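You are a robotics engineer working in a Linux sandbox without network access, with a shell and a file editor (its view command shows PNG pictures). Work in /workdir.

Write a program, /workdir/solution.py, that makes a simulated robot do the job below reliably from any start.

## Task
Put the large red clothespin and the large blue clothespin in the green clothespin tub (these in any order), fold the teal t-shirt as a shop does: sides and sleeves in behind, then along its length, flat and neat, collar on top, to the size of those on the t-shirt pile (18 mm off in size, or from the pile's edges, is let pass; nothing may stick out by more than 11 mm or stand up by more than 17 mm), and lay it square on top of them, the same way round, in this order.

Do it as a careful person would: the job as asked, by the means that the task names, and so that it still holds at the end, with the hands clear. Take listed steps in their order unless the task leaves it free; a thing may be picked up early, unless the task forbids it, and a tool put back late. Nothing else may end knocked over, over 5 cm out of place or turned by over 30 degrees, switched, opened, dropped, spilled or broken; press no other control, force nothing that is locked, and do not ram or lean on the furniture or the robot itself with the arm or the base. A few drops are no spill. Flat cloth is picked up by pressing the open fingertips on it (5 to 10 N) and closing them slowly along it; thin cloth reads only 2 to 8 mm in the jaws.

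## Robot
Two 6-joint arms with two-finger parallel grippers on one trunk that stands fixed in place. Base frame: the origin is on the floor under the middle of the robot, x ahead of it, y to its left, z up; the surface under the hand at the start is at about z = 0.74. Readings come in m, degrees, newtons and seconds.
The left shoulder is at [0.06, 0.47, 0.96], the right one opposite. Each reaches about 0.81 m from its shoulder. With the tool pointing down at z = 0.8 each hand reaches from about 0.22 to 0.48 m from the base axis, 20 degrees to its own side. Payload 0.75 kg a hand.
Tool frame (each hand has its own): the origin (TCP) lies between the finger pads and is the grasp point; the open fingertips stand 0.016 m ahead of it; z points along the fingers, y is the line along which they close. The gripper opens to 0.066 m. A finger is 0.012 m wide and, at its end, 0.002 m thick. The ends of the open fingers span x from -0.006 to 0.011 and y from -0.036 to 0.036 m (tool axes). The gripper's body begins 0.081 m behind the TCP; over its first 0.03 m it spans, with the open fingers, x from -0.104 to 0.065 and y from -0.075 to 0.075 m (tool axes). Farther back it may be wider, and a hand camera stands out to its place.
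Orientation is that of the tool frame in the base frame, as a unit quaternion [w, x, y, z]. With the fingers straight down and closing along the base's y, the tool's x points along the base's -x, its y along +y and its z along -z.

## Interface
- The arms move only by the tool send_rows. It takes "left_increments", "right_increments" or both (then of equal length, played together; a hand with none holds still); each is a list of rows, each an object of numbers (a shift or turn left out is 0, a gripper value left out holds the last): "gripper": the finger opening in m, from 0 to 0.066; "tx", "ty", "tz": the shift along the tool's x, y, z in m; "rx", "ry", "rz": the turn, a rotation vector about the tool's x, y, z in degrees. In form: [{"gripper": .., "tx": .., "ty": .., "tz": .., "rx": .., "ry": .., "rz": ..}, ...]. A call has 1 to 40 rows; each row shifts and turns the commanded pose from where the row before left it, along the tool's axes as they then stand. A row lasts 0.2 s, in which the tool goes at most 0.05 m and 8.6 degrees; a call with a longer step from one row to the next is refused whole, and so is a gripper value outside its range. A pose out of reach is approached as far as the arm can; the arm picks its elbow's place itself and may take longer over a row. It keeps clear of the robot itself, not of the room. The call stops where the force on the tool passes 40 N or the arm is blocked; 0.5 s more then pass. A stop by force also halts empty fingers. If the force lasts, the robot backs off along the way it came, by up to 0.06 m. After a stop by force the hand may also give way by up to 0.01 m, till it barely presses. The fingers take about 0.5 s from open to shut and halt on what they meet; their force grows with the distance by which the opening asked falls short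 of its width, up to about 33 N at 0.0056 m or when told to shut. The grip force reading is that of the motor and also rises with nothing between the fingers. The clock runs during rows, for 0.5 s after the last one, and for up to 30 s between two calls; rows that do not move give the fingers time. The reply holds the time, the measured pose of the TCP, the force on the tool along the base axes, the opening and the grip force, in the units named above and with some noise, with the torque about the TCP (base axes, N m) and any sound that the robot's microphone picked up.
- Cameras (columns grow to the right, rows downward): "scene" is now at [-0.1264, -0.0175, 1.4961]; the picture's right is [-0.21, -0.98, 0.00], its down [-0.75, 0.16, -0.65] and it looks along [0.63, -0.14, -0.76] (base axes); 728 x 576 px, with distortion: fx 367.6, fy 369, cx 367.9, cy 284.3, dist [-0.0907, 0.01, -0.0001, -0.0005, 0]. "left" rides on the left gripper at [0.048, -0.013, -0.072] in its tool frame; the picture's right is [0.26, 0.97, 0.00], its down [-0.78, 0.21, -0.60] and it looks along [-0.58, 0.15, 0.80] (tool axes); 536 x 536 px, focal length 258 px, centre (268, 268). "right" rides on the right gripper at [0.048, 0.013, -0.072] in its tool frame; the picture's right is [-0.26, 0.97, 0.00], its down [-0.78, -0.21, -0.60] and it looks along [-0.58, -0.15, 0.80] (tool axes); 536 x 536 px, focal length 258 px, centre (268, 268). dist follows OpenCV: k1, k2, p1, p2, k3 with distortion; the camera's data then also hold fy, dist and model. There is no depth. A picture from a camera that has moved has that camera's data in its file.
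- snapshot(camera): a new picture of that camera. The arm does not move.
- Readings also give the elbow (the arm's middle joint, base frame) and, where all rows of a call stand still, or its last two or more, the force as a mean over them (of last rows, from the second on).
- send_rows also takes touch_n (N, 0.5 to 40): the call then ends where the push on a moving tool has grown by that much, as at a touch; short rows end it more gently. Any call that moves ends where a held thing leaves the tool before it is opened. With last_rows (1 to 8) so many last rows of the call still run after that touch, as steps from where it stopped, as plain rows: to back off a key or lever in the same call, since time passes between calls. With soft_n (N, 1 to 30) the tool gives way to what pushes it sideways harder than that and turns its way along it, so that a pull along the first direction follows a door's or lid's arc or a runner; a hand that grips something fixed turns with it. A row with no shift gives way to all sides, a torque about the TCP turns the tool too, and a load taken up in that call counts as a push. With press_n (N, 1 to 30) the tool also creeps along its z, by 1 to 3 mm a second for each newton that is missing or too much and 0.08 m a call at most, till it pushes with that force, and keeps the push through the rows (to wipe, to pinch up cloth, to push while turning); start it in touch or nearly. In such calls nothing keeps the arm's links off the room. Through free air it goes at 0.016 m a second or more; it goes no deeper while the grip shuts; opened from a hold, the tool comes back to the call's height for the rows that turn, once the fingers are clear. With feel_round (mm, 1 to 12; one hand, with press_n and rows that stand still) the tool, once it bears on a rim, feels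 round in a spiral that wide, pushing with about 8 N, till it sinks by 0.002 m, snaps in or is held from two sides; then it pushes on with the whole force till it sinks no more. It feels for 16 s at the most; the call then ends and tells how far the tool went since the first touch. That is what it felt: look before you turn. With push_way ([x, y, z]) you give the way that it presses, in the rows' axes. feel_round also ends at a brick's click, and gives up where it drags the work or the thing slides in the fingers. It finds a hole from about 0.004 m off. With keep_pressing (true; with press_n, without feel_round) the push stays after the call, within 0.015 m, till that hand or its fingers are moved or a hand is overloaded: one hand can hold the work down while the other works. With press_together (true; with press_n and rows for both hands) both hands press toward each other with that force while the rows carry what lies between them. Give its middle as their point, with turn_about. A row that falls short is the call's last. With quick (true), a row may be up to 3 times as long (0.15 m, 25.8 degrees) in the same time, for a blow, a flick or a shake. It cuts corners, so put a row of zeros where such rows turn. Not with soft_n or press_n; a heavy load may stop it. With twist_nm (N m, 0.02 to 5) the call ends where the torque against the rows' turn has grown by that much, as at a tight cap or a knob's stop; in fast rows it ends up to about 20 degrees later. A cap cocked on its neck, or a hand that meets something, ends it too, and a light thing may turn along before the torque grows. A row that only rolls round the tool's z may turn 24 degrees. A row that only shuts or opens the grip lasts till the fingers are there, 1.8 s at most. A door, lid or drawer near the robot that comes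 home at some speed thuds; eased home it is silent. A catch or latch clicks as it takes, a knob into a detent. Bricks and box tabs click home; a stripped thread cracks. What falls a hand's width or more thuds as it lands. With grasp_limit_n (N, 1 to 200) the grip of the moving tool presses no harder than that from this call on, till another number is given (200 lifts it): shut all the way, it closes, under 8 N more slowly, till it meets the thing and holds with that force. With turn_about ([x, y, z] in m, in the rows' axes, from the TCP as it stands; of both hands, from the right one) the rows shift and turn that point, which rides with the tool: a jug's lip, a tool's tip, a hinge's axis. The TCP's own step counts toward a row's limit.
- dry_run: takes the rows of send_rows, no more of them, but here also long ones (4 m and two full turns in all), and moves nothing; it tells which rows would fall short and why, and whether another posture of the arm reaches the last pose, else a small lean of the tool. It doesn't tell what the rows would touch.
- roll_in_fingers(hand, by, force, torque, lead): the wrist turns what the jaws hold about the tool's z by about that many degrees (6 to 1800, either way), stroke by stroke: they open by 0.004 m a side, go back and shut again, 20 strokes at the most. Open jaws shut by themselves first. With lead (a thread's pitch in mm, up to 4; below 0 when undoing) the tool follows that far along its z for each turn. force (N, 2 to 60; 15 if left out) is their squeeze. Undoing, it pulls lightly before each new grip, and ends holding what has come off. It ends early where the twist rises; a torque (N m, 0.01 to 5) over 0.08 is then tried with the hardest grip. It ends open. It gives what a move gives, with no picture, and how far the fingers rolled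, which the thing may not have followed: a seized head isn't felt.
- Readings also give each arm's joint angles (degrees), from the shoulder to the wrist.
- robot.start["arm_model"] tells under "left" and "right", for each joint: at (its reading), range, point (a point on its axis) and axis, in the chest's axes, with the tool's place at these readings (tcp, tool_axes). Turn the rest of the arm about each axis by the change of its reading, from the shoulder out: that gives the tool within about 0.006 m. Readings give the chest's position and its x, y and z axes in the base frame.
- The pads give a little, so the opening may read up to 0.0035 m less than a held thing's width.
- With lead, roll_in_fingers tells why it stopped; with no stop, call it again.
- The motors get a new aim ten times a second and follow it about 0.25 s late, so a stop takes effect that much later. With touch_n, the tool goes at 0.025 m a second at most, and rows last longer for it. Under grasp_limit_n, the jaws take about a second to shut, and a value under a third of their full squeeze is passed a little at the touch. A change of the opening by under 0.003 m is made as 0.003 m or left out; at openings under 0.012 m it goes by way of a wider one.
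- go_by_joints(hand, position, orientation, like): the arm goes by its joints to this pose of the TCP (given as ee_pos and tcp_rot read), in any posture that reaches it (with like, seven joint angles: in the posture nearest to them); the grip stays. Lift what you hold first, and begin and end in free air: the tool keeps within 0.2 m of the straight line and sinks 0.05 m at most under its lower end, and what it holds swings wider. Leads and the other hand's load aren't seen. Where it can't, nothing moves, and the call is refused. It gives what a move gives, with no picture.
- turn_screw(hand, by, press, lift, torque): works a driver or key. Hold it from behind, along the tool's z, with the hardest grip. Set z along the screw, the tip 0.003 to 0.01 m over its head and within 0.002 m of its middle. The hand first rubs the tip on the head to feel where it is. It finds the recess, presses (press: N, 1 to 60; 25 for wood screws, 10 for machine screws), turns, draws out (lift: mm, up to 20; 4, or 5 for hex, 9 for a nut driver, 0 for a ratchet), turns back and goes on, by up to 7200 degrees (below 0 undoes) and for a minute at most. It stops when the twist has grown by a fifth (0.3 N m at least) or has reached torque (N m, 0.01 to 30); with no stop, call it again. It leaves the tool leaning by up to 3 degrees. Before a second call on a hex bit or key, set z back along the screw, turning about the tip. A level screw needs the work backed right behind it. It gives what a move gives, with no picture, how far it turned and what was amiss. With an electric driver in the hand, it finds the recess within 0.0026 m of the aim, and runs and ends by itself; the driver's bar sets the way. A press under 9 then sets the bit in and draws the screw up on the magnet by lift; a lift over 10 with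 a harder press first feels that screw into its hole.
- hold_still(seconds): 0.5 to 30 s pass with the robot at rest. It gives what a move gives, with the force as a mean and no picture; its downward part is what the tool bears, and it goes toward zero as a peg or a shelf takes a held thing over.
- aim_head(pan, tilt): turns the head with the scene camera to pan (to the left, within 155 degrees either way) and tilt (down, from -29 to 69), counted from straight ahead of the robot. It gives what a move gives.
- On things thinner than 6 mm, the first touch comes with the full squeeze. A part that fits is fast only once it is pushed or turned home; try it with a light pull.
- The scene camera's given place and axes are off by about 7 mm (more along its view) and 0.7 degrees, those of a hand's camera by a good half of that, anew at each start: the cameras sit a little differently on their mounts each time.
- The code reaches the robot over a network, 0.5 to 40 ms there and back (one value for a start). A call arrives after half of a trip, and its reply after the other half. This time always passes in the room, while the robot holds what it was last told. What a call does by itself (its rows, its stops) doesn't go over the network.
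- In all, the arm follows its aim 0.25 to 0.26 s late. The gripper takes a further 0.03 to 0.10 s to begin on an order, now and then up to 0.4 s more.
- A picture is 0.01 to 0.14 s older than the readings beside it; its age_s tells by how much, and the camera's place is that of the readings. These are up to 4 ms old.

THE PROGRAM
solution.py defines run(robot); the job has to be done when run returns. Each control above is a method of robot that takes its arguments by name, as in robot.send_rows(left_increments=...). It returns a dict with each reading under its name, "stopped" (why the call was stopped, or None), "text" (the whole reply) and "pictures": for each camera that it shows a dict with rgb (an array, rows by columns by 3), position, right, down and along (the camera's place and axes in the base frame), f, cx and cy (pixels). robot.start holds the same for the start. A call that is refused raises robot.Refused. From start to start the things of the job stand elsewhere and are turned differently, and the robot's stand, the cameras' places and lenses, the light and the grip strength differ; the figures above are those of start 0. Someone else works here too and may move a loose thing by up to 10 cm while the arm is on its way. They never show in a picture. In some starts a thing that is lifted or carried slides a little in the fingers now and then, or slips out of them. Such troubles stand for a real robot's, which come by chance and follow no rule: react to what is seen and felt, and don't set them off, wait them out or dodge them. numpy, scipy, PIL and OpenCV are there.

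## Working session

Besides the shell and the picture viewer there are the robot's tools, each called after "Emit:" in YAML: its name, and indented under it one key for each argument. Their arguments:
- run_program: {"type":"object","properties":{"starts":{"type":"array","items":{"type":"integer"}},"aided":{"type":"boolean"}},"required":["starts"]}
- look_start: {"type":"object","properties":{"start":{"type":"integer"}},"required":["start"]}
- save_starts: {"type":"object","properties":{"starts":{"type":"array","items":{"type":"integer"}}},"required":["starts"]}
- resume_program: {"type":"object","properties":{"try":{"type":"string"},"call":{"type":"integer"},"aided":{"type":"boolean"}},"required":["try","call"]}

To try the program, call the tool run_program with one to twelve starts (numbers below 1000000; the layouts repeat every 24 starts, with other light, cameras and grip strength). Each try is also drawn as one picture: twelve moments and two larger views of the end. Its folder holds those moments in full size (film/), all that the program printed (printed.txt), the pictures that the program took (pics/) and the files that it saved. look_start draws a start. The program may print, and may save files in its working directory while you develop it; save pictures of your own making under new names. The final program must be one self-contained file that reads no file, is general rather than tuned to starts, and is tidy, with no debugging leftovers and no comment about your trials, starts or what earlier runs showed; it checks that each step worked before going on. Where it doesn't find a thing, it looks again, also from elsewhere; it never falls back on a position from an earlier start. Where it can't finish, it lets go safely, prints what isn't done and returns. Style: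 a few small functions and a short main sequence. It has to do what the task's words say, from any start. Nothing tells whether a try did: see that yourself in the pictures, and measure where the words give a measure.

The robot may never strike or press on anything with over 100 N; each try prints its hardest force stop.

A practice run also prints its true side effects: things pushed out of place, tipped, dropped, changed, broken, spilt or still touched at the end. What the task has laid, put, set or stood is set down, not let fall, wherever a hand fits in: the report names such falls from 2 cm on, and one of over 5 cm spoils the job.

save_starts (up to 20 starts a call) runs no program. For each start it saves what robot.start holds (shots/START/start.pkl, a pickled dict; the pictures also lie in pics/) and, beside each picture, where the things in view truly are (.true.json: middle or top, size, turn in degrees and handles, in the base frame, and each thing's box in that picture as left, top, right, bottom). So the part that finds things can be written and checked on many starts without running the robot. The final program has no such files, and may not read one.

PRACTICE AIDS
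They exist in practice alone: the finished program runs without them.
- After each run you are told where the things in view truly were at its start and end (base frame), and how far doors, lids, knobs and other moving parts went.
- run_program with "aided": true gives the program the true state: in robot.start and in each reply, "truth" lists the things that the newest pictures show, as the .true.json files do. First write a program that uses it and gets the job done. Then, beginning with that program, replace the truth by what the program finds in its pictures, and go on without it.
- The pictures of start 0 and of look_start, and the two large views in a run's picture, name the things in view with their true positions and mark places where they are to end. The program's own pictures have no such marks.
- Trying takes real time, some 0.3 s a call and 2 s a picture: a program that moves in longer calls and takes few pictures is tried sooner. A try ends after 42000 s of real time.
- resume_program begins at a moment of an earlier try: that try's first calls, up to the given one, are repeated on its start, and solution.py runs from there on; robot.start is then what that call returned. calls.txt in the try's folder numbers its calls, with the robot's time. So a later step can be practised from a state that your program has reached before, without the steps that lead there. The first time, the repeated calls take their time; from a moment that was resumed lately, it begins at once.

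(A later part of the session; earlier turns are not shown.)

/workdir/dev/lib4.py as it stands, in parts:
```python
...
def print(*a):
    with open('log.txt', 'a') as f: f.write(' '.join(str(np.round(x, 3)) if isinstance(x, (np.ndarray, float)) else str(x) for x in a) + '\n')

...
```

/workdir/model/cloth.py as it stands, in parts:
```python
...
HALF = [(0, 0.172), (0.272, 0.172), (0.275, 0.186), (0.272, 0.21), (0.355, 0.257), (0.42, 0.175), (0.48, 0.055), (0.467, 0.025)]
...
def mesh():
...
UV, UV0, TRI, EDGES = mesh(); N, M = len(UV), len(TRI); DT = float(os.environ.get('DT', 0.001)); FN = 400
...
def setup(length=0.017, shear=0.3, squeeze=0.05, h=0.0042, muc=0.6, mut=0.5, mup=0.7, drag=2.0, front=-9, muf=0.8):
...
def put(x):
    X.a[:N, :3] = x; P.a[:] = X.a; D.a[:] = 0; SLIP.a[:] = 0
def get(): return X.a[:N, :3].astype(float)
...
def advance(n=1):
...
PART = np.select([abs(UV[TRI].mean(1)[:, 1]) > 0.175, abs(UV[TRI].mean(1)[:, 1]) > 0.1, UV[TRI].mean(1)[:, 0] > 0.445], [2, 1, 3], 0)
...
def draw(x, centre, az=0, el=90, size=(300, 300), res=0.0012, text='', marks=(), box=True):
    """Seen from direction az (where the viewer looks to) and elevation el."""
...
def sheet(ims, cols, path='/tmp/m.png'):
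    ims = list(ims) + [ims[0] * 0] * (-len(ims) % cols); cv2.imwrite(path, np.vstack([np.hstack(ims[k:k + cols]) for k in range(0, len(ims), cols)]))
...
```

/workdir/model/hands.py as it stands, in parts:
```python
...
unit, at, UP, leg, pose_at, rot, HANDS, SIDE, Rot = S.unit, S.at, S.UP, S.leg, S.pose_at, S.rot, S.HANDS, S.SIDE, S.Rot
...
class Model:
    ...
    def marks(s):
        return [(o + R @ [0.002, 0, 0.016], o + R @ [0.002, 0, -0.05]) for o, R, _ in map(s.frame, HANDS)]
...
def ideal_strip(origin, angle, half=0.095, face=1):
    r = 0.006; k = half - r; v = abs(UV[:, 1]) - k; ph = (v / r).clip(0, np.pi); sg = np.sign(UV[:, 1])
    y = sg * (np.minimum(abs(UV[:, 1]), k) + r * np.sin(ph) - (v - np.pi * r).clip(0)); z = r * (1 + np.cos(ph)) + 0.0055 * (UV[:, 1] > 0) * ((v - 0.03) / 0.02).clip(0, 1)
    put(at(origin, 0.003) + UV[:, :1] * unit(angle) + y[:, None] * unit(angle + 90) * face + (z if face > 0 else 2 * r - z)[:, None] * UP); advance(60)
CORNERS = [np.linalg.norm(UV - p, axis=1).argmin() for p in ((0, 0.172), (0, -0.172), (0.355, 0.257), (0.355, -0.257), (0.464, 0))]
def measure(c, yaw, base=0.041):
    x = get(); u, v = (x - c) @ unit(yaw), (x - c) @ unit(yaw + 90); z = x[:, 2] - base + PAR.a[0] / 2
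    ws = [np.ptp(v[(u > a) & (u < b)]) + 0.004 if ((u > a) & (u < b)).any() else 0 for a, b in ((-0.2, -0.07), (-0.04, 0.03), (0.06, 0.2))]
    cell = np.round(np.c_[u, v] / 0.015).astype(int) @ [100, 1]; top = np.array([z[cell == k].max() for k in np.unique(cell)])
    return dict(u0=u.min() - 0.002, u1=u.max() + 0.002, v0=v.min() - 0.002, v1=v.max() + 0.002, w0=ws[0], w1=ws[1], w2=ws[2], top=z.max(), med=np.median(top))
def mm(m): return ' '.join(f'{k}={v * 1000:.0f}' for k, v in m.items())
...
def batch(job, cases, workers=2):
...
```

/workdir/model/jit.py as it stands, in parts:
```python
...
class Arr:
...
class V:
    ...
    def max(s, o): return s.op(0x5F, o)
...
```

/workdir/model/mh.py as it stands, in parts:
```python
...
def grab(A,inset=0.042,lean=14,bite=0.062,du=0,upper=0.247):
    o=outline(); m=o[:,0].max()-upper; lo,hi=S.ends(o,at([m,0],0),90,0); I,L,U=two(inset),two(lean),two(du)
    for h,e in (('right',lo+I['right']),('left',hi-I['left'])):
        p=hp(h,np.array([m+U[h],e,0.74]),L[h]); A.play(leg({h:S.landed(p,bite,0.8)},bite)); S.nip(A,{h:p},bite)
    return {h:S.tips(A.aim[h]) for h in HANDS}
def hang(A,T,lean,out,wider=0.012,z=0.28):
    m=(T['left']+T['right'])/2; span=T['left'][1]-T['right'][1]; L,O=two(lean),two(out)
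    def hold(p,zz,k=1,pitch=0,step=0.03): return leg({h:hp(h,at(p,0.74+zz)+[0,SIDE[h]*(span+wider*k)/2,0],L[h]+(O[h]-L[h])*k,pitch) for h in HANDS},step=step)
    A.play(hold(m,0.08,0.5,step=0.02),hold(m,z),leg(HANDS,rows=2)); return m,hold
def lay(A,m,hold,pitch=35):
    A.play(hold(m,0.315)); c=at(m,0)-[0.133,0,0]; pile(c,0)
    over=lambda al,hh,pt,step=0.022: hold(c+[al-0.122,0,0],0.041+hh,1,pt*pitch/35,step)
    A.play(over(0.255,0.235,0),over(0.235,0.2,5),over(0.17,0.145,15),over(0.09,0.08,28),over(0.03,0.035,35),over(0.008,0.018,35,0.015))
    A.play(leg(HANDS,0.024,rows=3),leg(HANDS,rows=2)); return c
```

```bash
cd /workdir/model; cat cloth.py hands.py mh.py t1.py t2.py
```

```text
"""Single-sheet cloth model (table top at z = 0) for trying out folds."""
import sys, cv2; sys.path[:0] = ['/workdir/model', '/workdir']
from jit import *
from scipy.spatial import cKDTree
import os
E = float(os.environ.get('EDGE', 0.0101))
HALF = [(0, 0.172), (0.272, 0.172), (0.275, 0.186), (0.272, 0.21), (0.355, 0.257), (0.42, 0.175), (0.48, 0.055), (0.467, 0.025)]
POLY = np.array(HALF + [(0.464, 0)] + [(u, -v) for u, v in HALF[::-1]], np.float32)
def mesh():
    nu, nv = int(0.5 / E) + 1, int(0.27 / E) + 1
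    G = np.stack(np.meshgrid(np.arange(nu) * E, np.arange(-nv, nv + 1) * E, indexing='ij'), -1); ids = np.arange(G[..., 0].size).reshape(G.shape[:2]); G = G.reshape(-1, 2)
    T = []
    for i in range(nu - 1):
        for j in range(2 * nv):
            a, b, c, d = ids[i, j], ids[i + 1, j], ids[i + 1, j + 1], ids[i, j + 1]
            T += [(a, b, c), (a, c, d)] if (i + j + nv) % 2 else [(a, b, d), (b, c, d)]
    T = np.array([t for t in T if cv2.pointPolygonTest(POLY, tuple(map(float, G[list(t)].mean(0))), True) > 0.08 * E])
    used, T = np.unique(T, return_inverse=True); T = T.reshape(-1, 3); G = G[used]; G0 = G.copy()
    ed = {}
    for t in T:
        for k in range(3): ed.setdefault(tuple(sorted((t[k], t[(k + 1) % 3]))), []).append(t[(k + 2) % 3])
    rim = np.concatenate([np.linspace(a, b, 400) for a, b in zip(POLY, np.roll(POLY, -1, 0))])
    for v in {v for e, o in ed.items() if len(o) == 1 for v in e}:
        d = rim[np.linalg.norm(rim - G[v], axis=1).argmin()] - G[v]; n = np.linalg.norm(d); G[v] += d * min(1, 0.35 * E / (n + 1e-9))
    return G, G0, T, ed
UV, UV0, TRI, EDGES = mesh(); N, M = len(UV), len(TRI); DT = float(os.environ.get('DT', 0.001)); FN = 400
X, P, D, ANCH = Arr((N + FN, 4)), Arr((N + FN, 4)), Arr((N + FN, 4)), Arr((N, 4))
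ED = Arr((len(EDGES), 8), np.int32); BE = Arr((len(EDGES), 12), np.int32); TR = Arr((M + 1, 8), np.int32); ROW = Arr((N + FN, 4), np.int32)
START = Arr(64 ** 3 + 200 * 64, np.int32); CAND = Arr((200000, 4), np.int32); SLIP = Arr(((N + FN) * 32, 4)); REST = Arr((N + FN, 4)); TRC = Arr((M + 1, 4))
AT = Arr((400, 20), np.int32); CNT = Arr(8, np.int32); PAR = Arr(16); BOX = Arr((8, 4)); CT = Arr((M, 4), np.int32)
H, MUC, MUT, DAMP, MUP, MUF, FRONT, RF, TOL = (4 * k for k in range(9))
def closest(p, a, b, c):
    e1, e2, w = b - a, c - a, p - a
    d11, d12, d22, w1, w2 = e1.dot(e1), e1.dot(e2), e2.dot(e2), w.dot(e1), w.dot(e2)
    inv = 1 / (d11 * d22 - d12 * d12 + 1e-14)
    s, t = (d22 * w1 - d12 * w2) * inv, (d11 * w2 - d12 * w1) * inv
    out = s.min(t).min(1 - s - t)
    s.set(s.max(0)); t.set(t.max(0)); k = 1 / (s + t).max(1); s.set(s * k); t.set(t * k)
    return s, t, w - e1 * s - e2 * t, out
@kernel
def find():
    n = I(0)
    with For(I(0), CNT.i(None, 16), 16) as i:
        p, r = X.v(i), REST.v(i)
        for dx in (-1, 0, 1):
            for dy in (-1, 0, 1):
                row = ROW.i(i); d = 4 * (dx * 4096 + dy * 64); j, end = START.i(row, d - 4), START.i(row, d + 8); del row
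                with For(j, end, 16):
                    q = TRC.v(j) - p
                    with If(q.dot(q) < (0.75 * E + 0.005) ** 2):
                        t = CT.i(j); q = TR.v(t, 16) - r
                        with If(q.dot(q) > (1.3 * E) ** 2):
                            s, u, dv, out = closest(p, X.v(TR.i(t)), X.v(TR.i(t, 4)), X.v(TR.i(t, 8)))
                            lim = PAR.f(None, H) + 0.003
                            with If(dv.dot(dv) < lim * lim):
                                CAND.put(n, i); CAND.put(n, t, 4); CAND.put(n, i * 32 + TR.i(t, 12), 8); n += 16
                            del s, u, dv, out, lim
                        del t
                del j, end
    CNT.put(None, n, 8)
def contacts(lo, hi, own):
    with For(lo, hi, 16) as k:
        i, t = CAND.i(k), CAND.i(k, 4); a, b, c = TR.i(t), TR.i(t, 4), TR.i(t, 8); del t
        s, u, dv, out = closest(X.v(i), X.v(a), X.v(b), X.v(c)); d2 = dv.dot(dv) + 1e-12; h = PAR.f(None, H if own else RF)
        with If(d2 < h * h):
          with If(out > PAR.f(None, TOL)):
            d = d2.sqrt(); n = dv / d; depth = (h - d).min(0.0004); r = 1 - s - u; w = 1 / (r * r + s * s + u * u + own)
            rel = lambda A: A.v(i) - A.v(a) * r - A.v(b) * s - A.v(c) * u
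            m = CAND.i(k, 8); true = SLIP.v(m) + rel(D); trial = true + (dv - rel(P)); trial = trial - n * trial.dot(n)
            f = trial * (depth * PAR.f(None, MUC if own else MUF) * (trial.dot(trial) + 1e-18).rsqrt()).min(1)
            true = true - trial + f; SLIP.put(m, true - n * true.dot(n)); del m
            g = (f - n * depth) * w
            if own: X.put(i, X.v(i) - g)
            X.add(a, g * r); X.add(b, g * s); X.add(c, g * u)
def floor(p, i, n, depth, mu):
    t = p - P.v(i); t = t - n * t.dot(n)
    p.set(p + n * depth - t * (depth * PAR.f(None, mu) * (t.dot(t) + 1e-18).rsqrt()).min(1))
@kernel
def steps():
    with For(I(0), 5, 1):
        with For(I(0), N * 16, 16) as i:
            x = X.v(i); d = x - P.v(i); D.put(i, d); P.put(i, x); X.put(i, x + d * PAR.f(None, DAMP) + (0, 0, -9.81 * DT * DT, 0))
        with For(I(N * 16), CNT.i(None, 16), 16) as i:
            x = X.v(i); P.put(i, x); X.put(i, x + D.v(i))
        with For(I(0), CNT.i(None, 4), 48) as k:
            ids = [BE.i(k, 4 * j) for j in range(4)]; ws = [BE.f(k, 16 + 4 * j) for j in range(4)]; xs = [X.v(j) for j in ids]
            c = ((xs[1] - xs[0]) * ws[1] + (xs[2] - xs[0]) * ws[2] + (xs[3] - xs[0]) * ws[3])
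            c = c / (BE.f(k, 32) + BE.f(k, 36) * (1 - (c.dot(c) * BE.f(k, 40)).min(0.85)))
            for j, w, x in zip(ids, ws, xs): X.put(j, x - c * w)
            del ids, ws, xs, j, w, x, c
        for it in range(2):
            with For(I(0), CNT.i(None, 12), 80) as k:
                goal = AT.v(k, 32); goal = goal + AT.v(k, 48) * 0.5; AT.put(k, goal, 32)
                ids = [AT.i(k, 4 * j) for j in range(3)]; ws = [AT.f(k, 16 + 4 * j) for j in range(3)]
                c = (goal - X.v(ids[0]) * ws[0] - X.v(ids[1]) * ws[1] - X.v(ids[2]) * ws[2]) * AT.v(k, 64)
                for j, w in zip(ids, ws): X.add(j, c * w)
                del ids, ws, j, w, c, goal
            with For(I(0), len(EDGES) * 32, 32) as k:
                a, b = ED.i(k), ED.i(k, 4); p, q = X.v(a), X.v(b); d = q - p
                c = 1 - ED.f(k, 8) / (d.dot(d) + 1e-14).sqrt(); d = d * (c * ED.f(k, 12)).max(c * ED.f(k, 16))
                X.put(a, p + d); X.put(b, q - d); del a, b, p, q, d, c
        contacts(I(0), CNT.i(None, 20), 1); contacts(CNT.i(None, 20), CNT.i(None, 8), 0)
        with For(I(0), N * 16, 16) as i:
            p = X.v(i); r = PAR.f(None, H) * 0.5; depth = r - p.lane(2)
            with If(depth > 0):
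                e = PAR.f(None, FRONT) - p.lane(0)
                with If(e < 0): floor(p, i, K((0, 0, 1., 0)), depth, MUT)
                with If(e > 0):
                    q = e * (-1., 0, 0, 0) + (p.lane(2) + 0.006).max(0) * (0, 0, 1., 0); l = q.dot(q).sqrt()
                    with If(l < r + 0.006): floor(p, i, q / l, r + 0.006 - l, MUT)
            q = p - BOX.v(); u, v = BOX.v(None, 16), BOX.v(None, 32); o = q.dot(u) * (1., 0, 0, 0) + q.dot(v) * (0, 1., 0, 0) + q * (0, 0, 1., 0)
            o = o - o.min(BOX.v(None, 48)).max(-BOX.v(None, 48)); l = (o.dot(o) + 1e-14).sqrt(); depth = r + 0.008 - l
            with If(depth > 0): floor(p, i, (u * o.lane(0) + v * o.lane(1) + o * (0, 0, 1., 0)) / l, depth.min(0.001), MUP)
            X.put(i, p)
def colour(items):
    """Orders constraints so that neighbours in the list share no vertex."""
    seen, out = {}, []
    for it in items:
        c = 0
        while any((v, c) in seen for v in it): c += 1
        seen.update({(v, c): 1 for v in it}); out.append(c)
    return np.argsort(out, kind='stable')
def setup(length=0.017, shear=0.3, squeeze=0.05, h=0.0042, muc=0.6, mut=0.5, mup=0.7, drag=2.0, front=-9, muf=0.8):
    es = list(EDGES); es = np.array(es)[colour(es)]; f = ED.a.view(np.float32); ED.a[:, :2] = es * 16
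    f[:, 2] = np.linalg.norm(UV[es[:, 0]] - UV[es[:, 1]], axis=1); diag = np.linalg.norm(UV0[es[:, 0]] - UV0[es[:, 1]], axis=1) > 1.2 * E
    f[:, 3] = np.where(diag, shear, 1) * 0.5; f[:, 4] = np.where(diag, min(shear, squeeze), squeeze) * 0.5
    qs = [(*e, *o) for e, o in EDGES.items() if len(o) == 2]; qs = np.array(qs)[colour(qs)]; x = UV[qs]
    cross = lambda a, b: abs(a[:, 0] * b[:, 1] - a[:, 1] * b[:, 0]); cot = lambda a, b: (a * b).sum(1) / cross(a, b)
    e0, e1, e2, e3, e4 = x[:, 1] - x[:, 0], x[:, 2] - x[:, 0], x[:, 3] - x[:, 0], x[:, 2] - x[:, 1], x[:, 3] - x[:, 1]
    c1, c2, c3, c4 = cot(e0, e1), cot(e0, e2), cot(-e0, e3), cot(-e0, e4); Kk = np.c_[c3 + c4, c1 + c2, -c1 - c3, -c2 - c4]
    k = 9.81 * length ** 3 / E ** 2 * 2 / (cross(e0, e1) + cross(e0, e2)) * DT * DT
    f = BE.a.view(np.float32); n = len(qs); BE.a[:n, :4] = qs * 16; f[:n, 4:8] = Kk; f[:n, 8] = (Kk ** 2).sum(1); f[:n, 9] = 1 / k; f[:n, 10] = 0.8 / 4 / (e0 ** 2).sum(1); CNT.a[1] = n * 48
    TR.a[:M, :3] = TRI * 16; TR.a[:M, 3] = (np.arange(M) * 2654435761 >> 11) % 32 * 16; TR.a.view(np.float32)[:M, 4:6] = UV[TRI].mean(1)
    REST.a[:N, :2] = UV; REST.a[N:] = 9
    PAR.a[:9] = h, muc, mut, 1 - drag * DT, mup, muf, front, h / 2 + 0.002, -0.25; CNT.a[3] = 0; CNT.a[4] = N * 16; pile(None)
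def pile(c, yaw=0):
    a = np.radians(yaw); BOX.a[:] = 0; BOX.a[0, :2] = (9, 9) if c is None else c[:2]
    BOX.a[1, :2] = np.cos(a), np.sin(a); BOX.a[2, :2] = -np.sin(a), np.cos(a); BOX.a[3, :3] = 0.114, 0.0995, 0.033
def put(x):
    X.a[:N, :3] = x; P.a[:] = X.a; D.a[:] = 0; SLIP.a[:] = 0
def get(): return X.a[:N, :3].astype(float)
CELL = 0.75 * E + 0.005; TF = TRI.T.copy()
def cells(p):
    c = (p[:, :3] * np.float32(1 / CELL) + np.float32(641)).astype(np.int32) & 63
    return (c[:, 0].clip(0, 63) + 1) * 4096 + c[:, 1] * 64 + c[:, 2]
def advance(n=1):
    for _ in range(n):
        x = X.a; c = (x.take(TF[0], 0) + x.take(TF[1], 0) + x.take(TF[2], 0)) * np.float32(1 / 3); nv = CNT.a[4] // 16
        lo = x[:N, :3].min(0) - 2.01 * CELL
        def ids(p): q = ((p[:, :3] - lo) * np.float32(1 / CELL)).astype(np.int32).clip(1, 60); return q[:, 0] * 4096 + q[:, 1] * 64 + q[:, 2]
        t, r = ids(c), ids(x[:nv]); order = t.argsort(); t = t[order]; TRC.a[:M] = c[order]; CT.a[:, 0] = order * 32; ROW.a[:nv, 0] = r * 4
        top = max(t[-1], r.max()) + 4200; START.a[:top] = np.repeat(np.arange(M + 1, dtype=np.int32) * 16, np.diff(t, prepend=-1, append=top - 1))
        find(); n = CNT.a[2] // 16; CNT.a[5] = np.searchsorted(CAND.a[:n, 0], N * 16) * 16
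        steps(); steps()
def bary(p, radius=0.001):
    """All layers under a point (seen from above): vertex ids, weights, top first."""
    x = get(); a, b, c = (x[TRI[:, k]] for k in range(3)); e1, e2, w = b - a, c - a, p[:2] - a[:, :2]
    det = e1[:, 0] * e2[:, 1] - e1[:, 1] * e2[:, 0] + 1e-15; s = (w[:, 0] * e2[:, 1] - w[:, 1] * e2[:, 0]) / det; t = (e1[:, 0] * w[:, 1] - e1[:, 1] * w[:, 0]) / det
    hit = np.flatnonzero((s >= 0) & (t >= 0) & (s + t <= 1)); out = [(TRI[k], np.array([1 - s[k] - t[k], s[k], t[k]])) for k in hit]
    return sorted(out, key=lambda o: -(o[1] @ x[o[0]])[2])
PART = np.select([abs(UV[TRI].mean(1)[:, 1]) > 0.175, abs(UV[TRI].mean(1)[:, 1]) > 0.1, UV[TRI].mean(1)[:, 0] > 0.445], [2, 1, 3], 0)
TINT = np.array([[[160, 160, 60], [90, 190, 90], [60, 200, 230], [200, 120, 200]], [[200, 110, 70], [70, 70, 200], [40, 130, 240], [160, 60, 160]]], float)
def draw(x, centre, az=0, el=90, size=(300, 300), res=0.0012, text='', marks=(), box=True):
    """Seen from direction az (where the viewer looks to) and elevation el."""
    a, e = np.radians([az, el]); fw = np.array([np.cos(a) * np.cos(e), np.sin(a) * np.cos(e), -np.sin(e)]); rt = np.array([np.sin(a), -np.cos(a), 0]); dn = np.cross(fw, rt)
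    px = lambda p: ((np.stack([(p - centre) @ rt, (p - centre) @ dn], -1) / res + np.array(size) / 2) * 16).astype(np.int32)
    im = np.full((size[1], size[0], 3), 240, np.uint8); t = x[TRI]; n = np.cross(t[:, 1] - t[:, 0], t[:, 2] - t[:, 0]); n /= np.linalg.norm(n, axis=1)[:, None] + 1e-12
    vn = np.zeros_like(x); [np.add.at(vn, TRI[:, k], n) for k in range(3)]; sn = vn[TRI].sum(1); sn /= np.linalg.norm(sn, axis=1)[:, None] + 1e-12
    back = n @ fw > 0; light = -fw * 0.75 - dn * 0.45 - rt * 0.48; col = TINT[back * 1, PART] * (0.3 + 0.8 * (np.where(back, -1, 1) * (sn @ light)).clip(0))[:, None]; q = px(t)
    for k in np.argsort(-t.mean(1) @ fw): cv2.fillConvexPoly(im, q[k], col[k].tolist(), 8, 4)
    if box and BOX.a[0, 0] < 8:
        cv2.polylines(im, [px(np.array([BOX.a[0, :3] + BOX.a[1, :3] * 0.122 * i + BOX.a[2, :3] * 0.1075 * j + [0, 0, 0.041] for i, j in ((1, 1), (1, -1), (-1, -1), (-1, 1))]))], True, (0, 0, 0), 1, 16, 4)
    for m in marks: cv2.line(im, tuple(map(int, px(m[0]))), tuple(map(int, px(m[1]))), (0, 0, 0), 2, 16, 4)
    for k, line in enumerate(text.split('\n')): cv2.putText(im, line, (3, 12 + 13 * k), 0, 0.38, (0, 0, 0), 1, 16)
    return im
def sheet(ims, cols, path='/tmp/m.png'):
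    ims = list(ims) + [ims[0] * 0] * (-len(ims) % cols); cv2.imwrite(path, np.vstack([np.hstack(ims[k:k + cols]) for k in range(0, len(ims), cols)]))
if __name__ == '__main__':
    import time; ims = []
    for L in (0.016, 0.02, 0.025, 0.03):
        setup(L); r = 0.006; v = abs(UV[:, 1]) - 0.09; ph = (v / r).clip(0, np.pi); sg = np.sign(UV[:, 1])
        x = np.c_[UV[:, 0], sg * (np.minimum(abs(UV[:, 1]), 0.09) + r * np.sin(ph) - (v - np.pi * r).clip(0)), 0.003 + r * (1 + np.cos(ph)) + 0.006 * (UV[:, 1] > 0) * (ph > 3) * (v > 0.07)]
        put(x); t0 = time.time(); advance(150); x = get(); print(N, time.time() - t0, CNT.a[2] // 16, x[:, 2].max(), x[UV[:, 0] < 0.2, 2].max(), np.ptp(x[:, 1]), abs(D.a[:N]).max())
        ims += [draw(x, [0.24, 0, 0], 90, el, (500, 250)) for el in (90, -90)] + [draw(x, [0.24, 0, 0], 0, 8, (500, 250), 0.0005)]
    sheet(ims, 3)
"""Ideal hands on the cloth model, driven by the program's own legs."""
from cloth import *
import cloth as C, types
S = types.ModuleType('S'); exec(''.join(open(f'/workdir/src/{f}.py').read() for f in ('a_geometry', 'b_sight', 'c_arms', 'd_shirt')), S.__dict__)
unit, at, UP, leg, pose_at, rot, HANDS, SIDE, Rot = S.unit, S.at, S.UP, S.leg, S.pose_at, S.rot, S.HANDS, S.SIDE, S.Rot
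Z0 = UP * 0.74
def outline(*a, **k):
    x = get(); im = np.zeros(S.GRID.shape[:2], np.uint8); q = ((x[:, :2] - S.GRID[0, 0, :2])[:, ::-1] / S.CELL * 16).astype(np.int32)
    for t in q[TRI]: cv2.fillConvexPoly(im, t, 1, 8, 4)
    line = max(cv2.findContours(im, cv2.RETR_EXTERNAL, cv2.CHAIN_APPROX_NONE)[0], key=cv2.contourArea)
    return S.GRID[line[:, 0, 1], line[:, 0, 0]]
S.cloth = outline; S.offset = lambda *a: np.zeros(3)
class Model:
    def __init__(s, slip=0.15, deep=0.012, floor=0.0):
        s.aim = {h: pose_at([0.33, 0.5 * SIDE[h], 1.0], 0) for h in HANDS}; s.now = dict(s.aim); s.open = dict.fromkeys(HANDS, 0.066)
        s.grip = dict.fromkeys(HANDS); s.slip, s.deep, s.t, s.film, s.every, s.floor = slip, deep, 0, [], None, floor
    def pose(s, h): return s.aim[h]
    def width(s, h): return 0.007 if s.grip[h] else s.open[h]
    def holds(s, h): return bool(s.grip[h])
    def look(s, *a): return {}
    def learn(s, *a): pass
    def frame(s, h):
        p = s.now[h]; R = rot(p).as_matrix(); o = p[:3] - Z0
        low = min((o + R @ [x, 0, 0.016])[2] for x in (-0.006, 0.011))
        return o + UP * max(0, s.floor + 0.004 - low), R, low
    def marks(s):
        return [(o + R @ [0.002, 0, 0.016], o + R @ [0.002, 0, -0.05]) for o, R, _ in map(s.frame, HANDS)]
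    def tick(s, widths):
        x = get(); rows = []; h0 = PAR.a[0]
        for h in HANDS:
            o, R, low = s.frame(h); g = s.grip[h]; w = s.open[h]; s.open[h] = w2 = w + np.clip(widths[h] - w, -0.0008, 0.0015)
            if g is None and w2 < w - 1e-5 and low < s.floor + 0.006:
                xs = (-0.005, 0.003, 0.010); zs = [(R @ [k, 0, 0])[2] for k in xs]; pts = []
                for k, z in zip(xs, zs):
                    if z < min(zs) + 0.0045:
                        for side in (-1, 1):
                            layers = bary(o + R @ [k, side * w * (1 - s.slip) / 2, 0.016])
                            pts += [[ids, ws, k, side, len(layers) - n - 0.5, (ws @ x[ids])[2]] for n, (ids, ws) in enumerate(layers)]
                g = s.grip[h] = dict(pts=pts, w=w, fixed=None, n=0) if pts else None
            if g and w2 > 0.008 and w2 > w: g = s.grip[h] = None
            if not g: continue
            g['n'] += 1
            if g['fixed'] is None:
                part = 1 - w2 / g['w']; goals = []
                for ids, ws, k, side, layer, z in g['pts']:
                    p = o + R @ [k, side * ((1 - part) * g['w'] * (1 - s.slip) / 2 + part * layer * h0 * 0.9), 0.016]
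                    p[2] = max(s.floor + layer * h0 * (1 - part) + part * h0 * 0.6, z - g['n'] * 0.001); goals.append((ids, ws, p))
                if part < 0.35:
                    q = (x - o) @ R; c = np.mean([p for *_, p in goals], 0); near = np.hypot(*(x - c)[:, :2].T) < 0.3 * w2; X.a[:N, 2][near] += 0.0004; P.a[:N, 2][near] += 0.0004
                if w2 < 1e-4:
                    q = (x - o) @ R; inside = (abs(q[:, 0] - 0.0025) < 0.0085 + 0.12 * (0.016 - q[:, 2])) & (q[:, 2] < 0.017) & (q[:, 2] > 0.016 - s.deep) & (abs(q[:, 1]) < 0.012)
                    g['fixed'] = [(ids, ws, (p - o) @ R) for ids, ws, p in goals] + [(np.array([i, i, i]), np.array([1.0, 0, 0]), q[i]) for i in np.flatnonzero(inside)]
                rows += goals
            else: rows += [(ids, ws, o + R @ q) for ids, ws, q in g['fixed']]
            if g['fixed'] is None or g.get('last') is None: g['last'] = None
        f = AT.a.view(np.float32); n = len(rows)
        if n:
            ids, ws, goal = (np.array(c) for c in zip(*rows)); key = ids.tobytes()
            start = f[:n, 8:11].copy() if key == getattr(s, 'key', None) else (ws[..., None] * x[ids]).sum(1); s.key = key
            AT.a[:n, :3] = ids * 16; f[:n, 4:7] = ws; f[:n, 8:11] = start; f[:n, 12:15] = (goal - start) * DT / 0.01; f[:n, 16:19] = (1 / (ws ** 2).sum(1))[:, None]
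        else: s.key = None
        CNT.a[3] = n * 80; advance(round(0.001 / DT)); s.t += 0.01
        if s.every and round(s.t * 100) % round(s.every * 100) == 0: s.shot(f'{s.t:.1f}')
    def shot(s, name=''): s.film.append((name, get(), s.marks()))
    def play(s, *legs):
        widths = dict(s.open)
        for poses, opening, step, count in list(legs) + [leg([], rows=2)]:
            goals = {h: s.aim[h] if poses.get(h) is None else poses[h] for h in HANDS}; w0 = dict(widths)
            count = max(count, *(S.rows_needed(s.aim[h], goals[h], step) for h in HANDS))
            if opening == 0: count += 1
            w1 = {h: opening if h in poses and opening is not None else w0[h] for h in HANDS}
            if not any(s.grip.values()) and abs(D.a[:N]).max() < 0.004 * DT and all(w1[h] >= w0[h] or goals[h][2] > 0.775 + s.floor for h in HANDS):
                s.aim.update(goals); s.now = dict(goals); s.open = dict(w1); widths = w1; continue
            for k in np.linspace(0, 1, count * 20 + 1)[1:]:
                for h in HANDS:
                    s.now[h] = s.now[h] + (s.aim[h] + (goals[h] - s.aim[h]) * k - s.now[h]) * 0.1; widths[h] = w0[h] + (w1[h] - w0[h]) * k
                s.tick(widths)
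            s.aim.update(goals)
def flat(origin, angle, face=1):
    put(np.array([*origin[:2], 0.0022]) + UV[:, :1] * unit(angle) + UV[:, 1:] * unit(angle + 90) * face)
def ideal_strip(origin, angle, half=0.095, face=1):
    r = 0.006; k = half - r; v = abs(UV[:, 1]) - k; ph = (v / r).clip(0, np.pi); sg = np.sign(UV[:, 1])
    y = sg * (np.minimum(abs(UV[:, 1]), k) + r * np.sin(ph) - (v - np.pi * r).clip(0)); z = r * (1 + np.cos(ph)) + 0.0055 * (UV[:, 1] > 0) * ((v - 0.03) / 0.02).clip(0, 1)
    put(at(origin, 0.003) + UV[:, :1] * unit(angle) + y[:, None] * unit(angle + 90) * face + (z if face > 0 else 2 * r - z)[:, None] * UP); advance(60)
CORNERS = [np.linalg.norm(UV - p, axis=1).argmin() for p in ((0, 0.172), (0, -0.172), (0.355, 0.257), (0.355, -0.257), (0.464, 0))]
def measure(c, yaw, base=0.041):
    x = get(); u, v = (x - c) @ unit(yaw), (x - c) @ unit(yaw + 90); z = x[:, 2] - base + PAR.a[0] / 2
    ws = [np.ptp(v[(u > a) & (u < b)]) + 0.004 if ((u > a) & (u < b)).any() else 0 for a, b in ((-0.2, -0.07), (-0.04, 0.03), (0.06, 0.2))]
    cell = np.round(np.c_[u, v] / 0.015).astype(int) @ [100, 1]; top = np.array([z[cell == k].max() for k in np.unique(cell)])
    return dict(u0=u.min() - 0.002, u1=u.max() + 0.002, v0=v.min() - 0.002, v1=v.max() + 0.002, w0=ws[0], w1=ws[1], w2=ws[2], top=z.max(), med=np.median(top))
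def mm(m): return ' '.join(f'{k}={v * 1000:.0f}' for k, v in m.items())
def site(near=0.285, left=0.55): return types.SimpleNamespace(near=near, left=left, y=0.0)
def batch(job, cases, workers=2):
    import multiprocessing as mp, pickle
    pipes = []
    for k in range(workers):
        r, w = os.pipe()
        if os.fork() == 0:
            out = []
            for i in range(k, len(cases), workers):
                try: out.append((i, job(cases[i])))
                except Exception as e:
                    import traceback; traceback.print_exc(); out.append((i, None))
            with os.fdopen(w, 'wb') as f: pickle.dump(out, f)
        os.close(w); pipes.append(r)
    out = {}
    for r in pipes:
        with os.fdopen(r, 'rb') as f: out.update(pickle.load(f))
    return [out[i] for i in range(len(cases))]
"""M-hang in a plain frame: strip along +x, hem at x = 0.3, middle line y = 0."""
from hands import *
S.strain=lambda *a:-1
def hp(h,p,out,pitch=0,twist=0):
    R=Rot.from_euler('xyz',[-SIDE[h]*out,-pitch,twist],degrees=True)*rot(pose_at(p,-90*SIDE[h]))
    q=S.pose_from(h,p-R.apply(S.FINGERTIPS),R); q[3]=S.near_angle(q[3],-90*SIDE[h],360); return q
two=lambda v: dict(zip(HANDS,v if isinstance(v,(tuple,list)) else (v,v)))
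def grab(A,inset=0.042,lean=14,bite=0.062,du=0,upper=0.247):
    o=outline(); m=o[:,0].max()-upper; lo,hi=S.ends(o,at([m,0],0),90,0); I,L,U=two(inset),two(lean),two(du)
    for h,e in (('right',lo+I['right']),('left',hi-I['left'])):
        p=hp(h,np.array([m+U[h],e,0.74]),L[h]); A.play(leg({h:S.landed(p,bite,0.8)},bite)); S.nip(A,{h:p},bite)
    return {h:S.tips(A.aim[h]) for h in HANDS}
def hang(A,T,lean,out,wider=0.012,z=0.28):
    m=(T['left']+T['right'])/2; span=T['left'][1]-T['right'][1]; L,O=two(lean),two(out)
    def hold(p,zz,k=1,pitch=0,step=0.03): return leg({h:hp(h,at(p,0.74+zz)+[0,SIDE[h]*(span+wider*k)/2,0],L[h]+(O[h]-L[h])*k,pitch) for h in HANDS},step=step)
    A.play(hold(m,0.08,0.5,step=0.02),hold(m,z),leg(HANDS,rows=2)); return m,hold
def lay(A,m,hold,pitch=35):
    A.play(hold(m,0.315)); c=at(m,0)-[0.133,0,0]; pile(c,0)
    over=lambda al,hh,pt,step=0.022: hold(c+[al-0.122,0,0],0.041+hh,1,pt*pitch/35,step)
    A.play(over(0.255,0.235,0),over(0.235,0.2,5),over(0.17,0.145,15),over(0.09,0.08,28),over(0.03,0.035,35),over(0.008,0.018,35,0.015))
    A.play(leg(HANDS,0.024,rows=3),leg(HANDS,rows=2)); return c
from hands import *
import time
def job(case):
    t0=time.time(); setup(**case); flat([0.445,0.225],-90); A=Model(); A.every=1.0
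    S.fold_sides(A,site(),{}); A.shot('end'); x=get(); A.every=None
    ims=[draw(x,[0.4,0.12,0],0,el,(400,250),0.0015,str(case)) for el in (90,-90)]
    c=at([0.403,-0.24],0); pile(c,18)
    a=S.take_middle(A,{}); S.lay_on_pile(A,a,(c,18)); x=get(); m=measure(c,18)
    ims+=[draw(x,c,18,90,(400,250),0.0012,mm(m)),draw(x,c+UP*0.05,108,8,(400,250),0.0008)]
    print(case,A.t,time.time()-t0,mm(m)); return ims
sheet(sum(batch(job,[dict(length=0.02,shear=0.3),dict(length=0.02,shear=0.03),dict(length=0.025,shear=0.3),dict(length=0.025,shear=0.03)]),[]),4)
from mh import *
def job(case):
    setup(**case); ideal_strip([0.3,0],0,0.104); x0=get(); A=Model()
    T=grab(A,0.02,14,0.06); m,hold=hang(A,T,14,(25,35),0.004); x=get(); mk=A.marks()
    ims=[draw(x,at(m,0.16),az,10,(260,250),0.0013,str(list(case.values())),mk) for az in (0,90)]
    c=lay(A,m,hold); r=measure(c,0); ims+=[draw(get(),c,0,90,(260,250),0.0013)]
    print(case,'strip',np.round(x0[:,2].max(),3),(x0[CORNERS,1]*1000).astype(int),'hang',(x[CORNERS,1]*1000).astype(int),((0.28-x[CORNERS,2])*1000).astype(int),mm(r)); return ims
cases=[dict(length=l,shear=s,squeeze=q) for l in (0.02,0.026) for s,q in ((1,1),(1,0.05),(0.3,0.3),(0.1,0.05),(0.03,0.05))]
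sheet(sum(batch(job,cases),[]),6)
```

View /tmp/m.png

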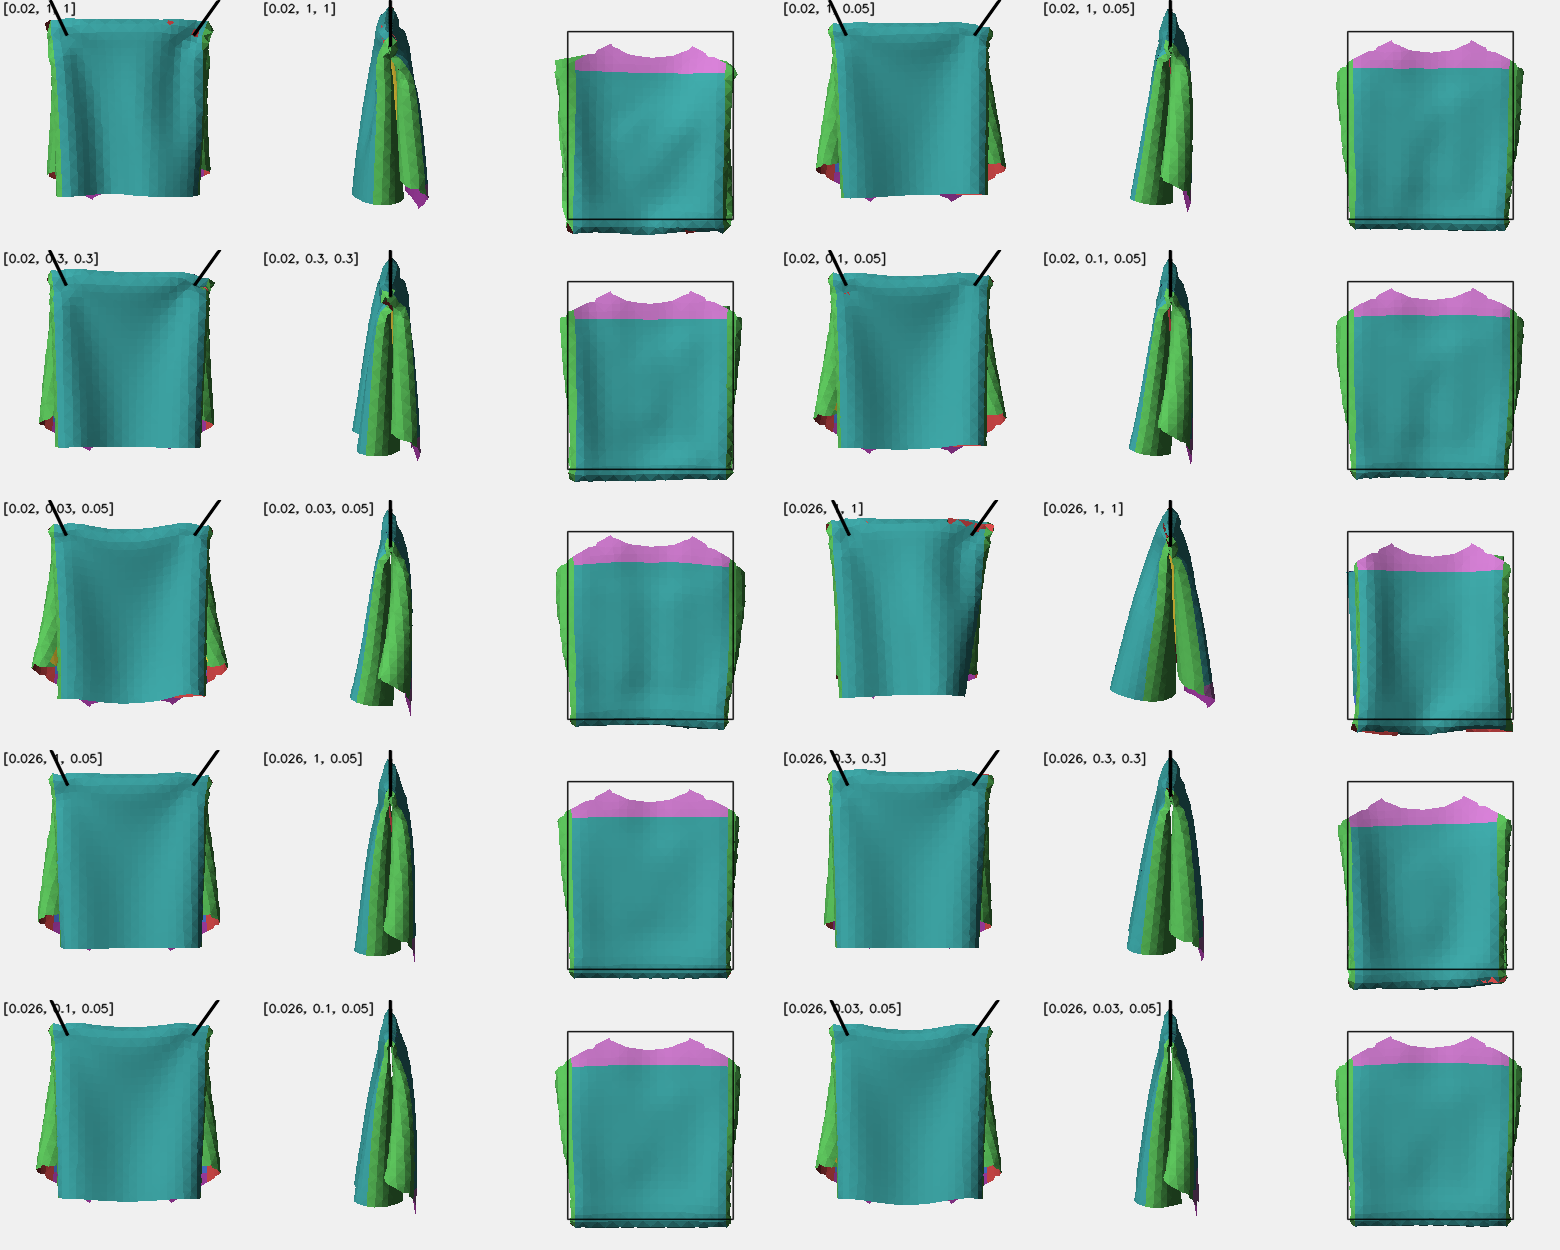

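View /tmp/m1.png

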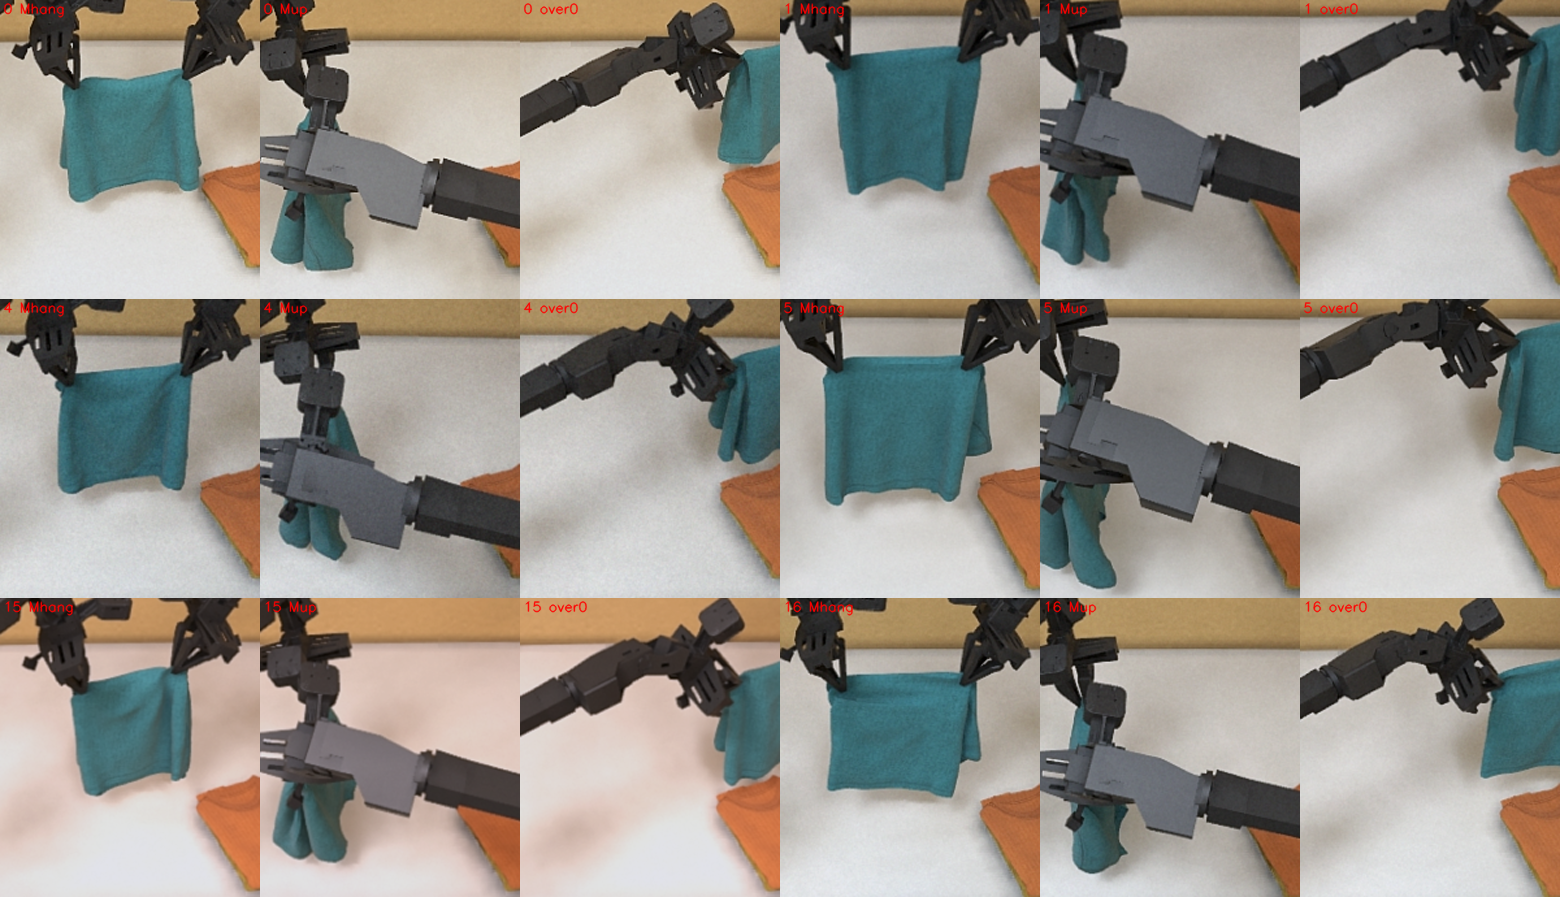

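```bash
cd /workdir/model; cp cloth.py cloth1.py; python3 - <<'E'
s=open('cloth.py').read()
s=s.replace("""UV, UV0, TRI, EDGES = mesh(); N, M = len(UV), len(TRI);""","""def tube(G, G0, T, ed):
    rim = np.array(sorted({v for e, o in ed.items() if len(o) == 1 for v in e})); p = np.c_[G[:, 0], abs(G[:, 1])]
    seams = np.concatenate([np.linspace(HALF[k], HALF[k + 1], 300) for k in (0, 1, 2, 4, 5)])
    d = cKDTree(seams).query(p)[0]; sewn = np.zeros(len(G), bool); sewn[rim[d[rim] < 0.5 * E]] = True
    twin = np.arange(len(G)); twin[~sewn] = len(G) + np.arange((~sewn).sum()); back = T[~sewn[T].all(1)]
    ply = np.r_[(~sewn) * 1.0, -np.ones((~sewn).sum())]; dist = cKDTree(G[sewn]).query(G)[0]
    TB = twin[back][:, ::-1]; ed = {}
    for n, TT in enumerate((T, TB)):
        e1 = {}
        for t in TT:
            for k in range(3): e1.setdefault(tuple(sorted((t[k], t[(k + 1) % 3]))), []).append(t[(k + 2) % 3])
        for e, o in e1.items(): ed.setdefault(e, o)
    return np.r_[G, G[~sewn]], np.r_[G0, G0[~sewn]], np.r_[T, TB], ed, ply, ply * np.r_[dist, dist[~sewn]]
TWO = int(os.environ.get('PLIES', 2)) == 2
if TWO: UV, UV0, TRI, EDGES, PLY, DEPTH = tube(*mesh())
else: UV, UV0, TRI, EDGES = mesh(); PLY = DEPTH = np.zeros(len(UV))
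N, M = len(UV), len(TRI);""")
s=s.replace("REST.a[:N, :2] = UV;","REST.a[:N, :2] = UV; REST.a[:N, 2] = DEPTH * 0.9; TR.a.view(np.float32)[:M, 6] = DEPTH[TRI].mean(1) * 0.9;")
s=s.replace("CAND = Arr((200000, 4)","CAND = Arr((600000, 4)")
s=s.replace("back = n @ fw > 0;","back = n @ fw > 0; rear = back ^ (PLY[TRI].sum(1) < 0);").replace("TINT[back * 1, PART]","TINT[rear * 1, PART]")
open('cloth.py','w').write(s)
s=open('hands.py').read()
s=s.replace("put(np.array([*origin[:2], 0.0022]) + UV[:, :1] * unit(angle) + UV[:, 1:] * unit(angle + 90) * face)",
"put(np.array([*origin[:2], PAR.a[0] * (0.53 + 0.53 * TWO)]) + UV[:, :1] * unit(angle) + UV[:, 1:] * unit(angle + 90) * face + PLY[:, None] * UP * face * PAR.a[0] * 0.53)")
old=s[s.index("def ideal_strip"):s.index("CORNERS =")]
new='''def ideal_strip(origin, angle, half=0.095, face=1):
    h = PAR.a[0]; r = 0.0075 if TWO else 0.006; k = half - r - TWO * h / 2; v = abs(UV[:, 1]) - k; ph = (v / r).clip(0, np.pi); sg = np.sign(UV[:, 1]); rr = r + PLY * h * 0.53
    y = sg * (np.minimum(abs(UV[:, 1]), k) + rr * np.sin(ph) - (v - np.pi * r).clip(0)); z = r + rr * np.cos(ph) + (h * 2.2 if TWO else 0.0055) * (UV[:, 1] > 0) * ((v - 0.03) / 0.02).clip(0, 1)
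    put(at(origin, h * 0.6 * (1 + TWO)) + UV[:, :1] * unit(angle) + y[:, None] * unit(angle + 90) * face + (z if face > 0 else 2 * r - z)[:, None] * UP); advance(60)
'''
s=s.replace(old,new); open('hands.py','w').write(s)
E
cat > t2.py <<'E'
from mh import *
import time
def job(case):
    t0=time.time(); setup(**case); ideal_strip([0.3,0],0,0.104); x0=get(); A=Model()
    T=grab(A,0.02,14,0.06); m,hold=hang(A,T,14,(25,35),0.004); x=get(); mk=A.marks()
    ims=[draw(x,at(m,0.16),az,el,(260,250),0.0013,str(list(case.values())),mk) for az,el in ((0,40),(90,10))]
    c=lay(A,m,hold); r=measure(c,0); ims+=[draw(get(),c,0,90,(260,250),0.0013)]
    print(list(case.values()),'strip',np.round(x0[:,2].max(),3),(x0[CORNERS,1]*1000).astype(int),'hang',(x[CORNERS,1]*1000).astype(int),((0.28-x[CORNERS,2])*1000).astype(int),mm(r),round(A.t),round(time.time()-t0)); return ims
cases=[dict(length=l,shear=s,squeeze=q,h=0.003) for l in (0.015,0.02) for s,q in ((1,1),(0.3,0.3),(0.1,0.1))]
sheet(sum(batch(job,cases),[]),6)
E
export OMP_NUM_THREADS=1 OPENBLAS_NUM_THREADS=1; time python3 t2.py
```

```text
[0.015, 1, 1, 0.003] strip 0.023 [ 42 -42 -40  41   0] hang [ 69 -53 -20  -7   0] [213 210 113 124 204] u0=-141 u1=111 v0=-114 v1=124 w0=213 w1=224 w2=238 top=47 med=36 20 16
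[0.015, 0.1, 0.1, 0.003] strip 0.02 [ 42 -42 -40  40   0] hang [ 63 -55  -3   7   0] [214 213 137 133 210] u0=-138 u1=115 v0=-122 v1=136 w0=217 w1=248 w2=258 top=36 med=23 18 16
[0.02, 0.3, 0.3, 0.003] strip 0.025 [ 42 -42 -40  40   0] hang [ 54 -48 -20  26   0] [213 211 119 113 205] u0=-143 u1=114 v0=-111 v1=118 w0=214 w1=222 w2=229 top=46 med=31 18 14
[0.015, 0.3, 0.3, 0.003] strip 0.022 [ 42 -42 -40  40   0] hang [ 49 -65 -21  22   0] [212 213 118 115 205] u0=-142 u1=111 v0=-129 v1=120 w0=219 w1=238 w2=248 top=41 med=30 20 16
[0.02, 1, 1, 0.003] strip 0.029 [ 43 -42 -40  41   0] hang [ 75 -39   8   6  -3] [212 209 121 115 202] u0=-145 u1=110 v0=-115 v1=124 w0=219 w1=228 w2=222 top=51 med=41 20 14
[0.02, 0.1, 0.1, 0.003] strip 0.023 [ 42 -42 -40  40   0] hang [ 53 -55   1  -1   0] [214 213 139 138 208] u0=-140 u1=116 v0=-124 v1=125 w0=216 w1=242 w2=248 top=36 med=23 20 16
real	0m45.786s
user	0m0.352s
sys	0m0.042s
```

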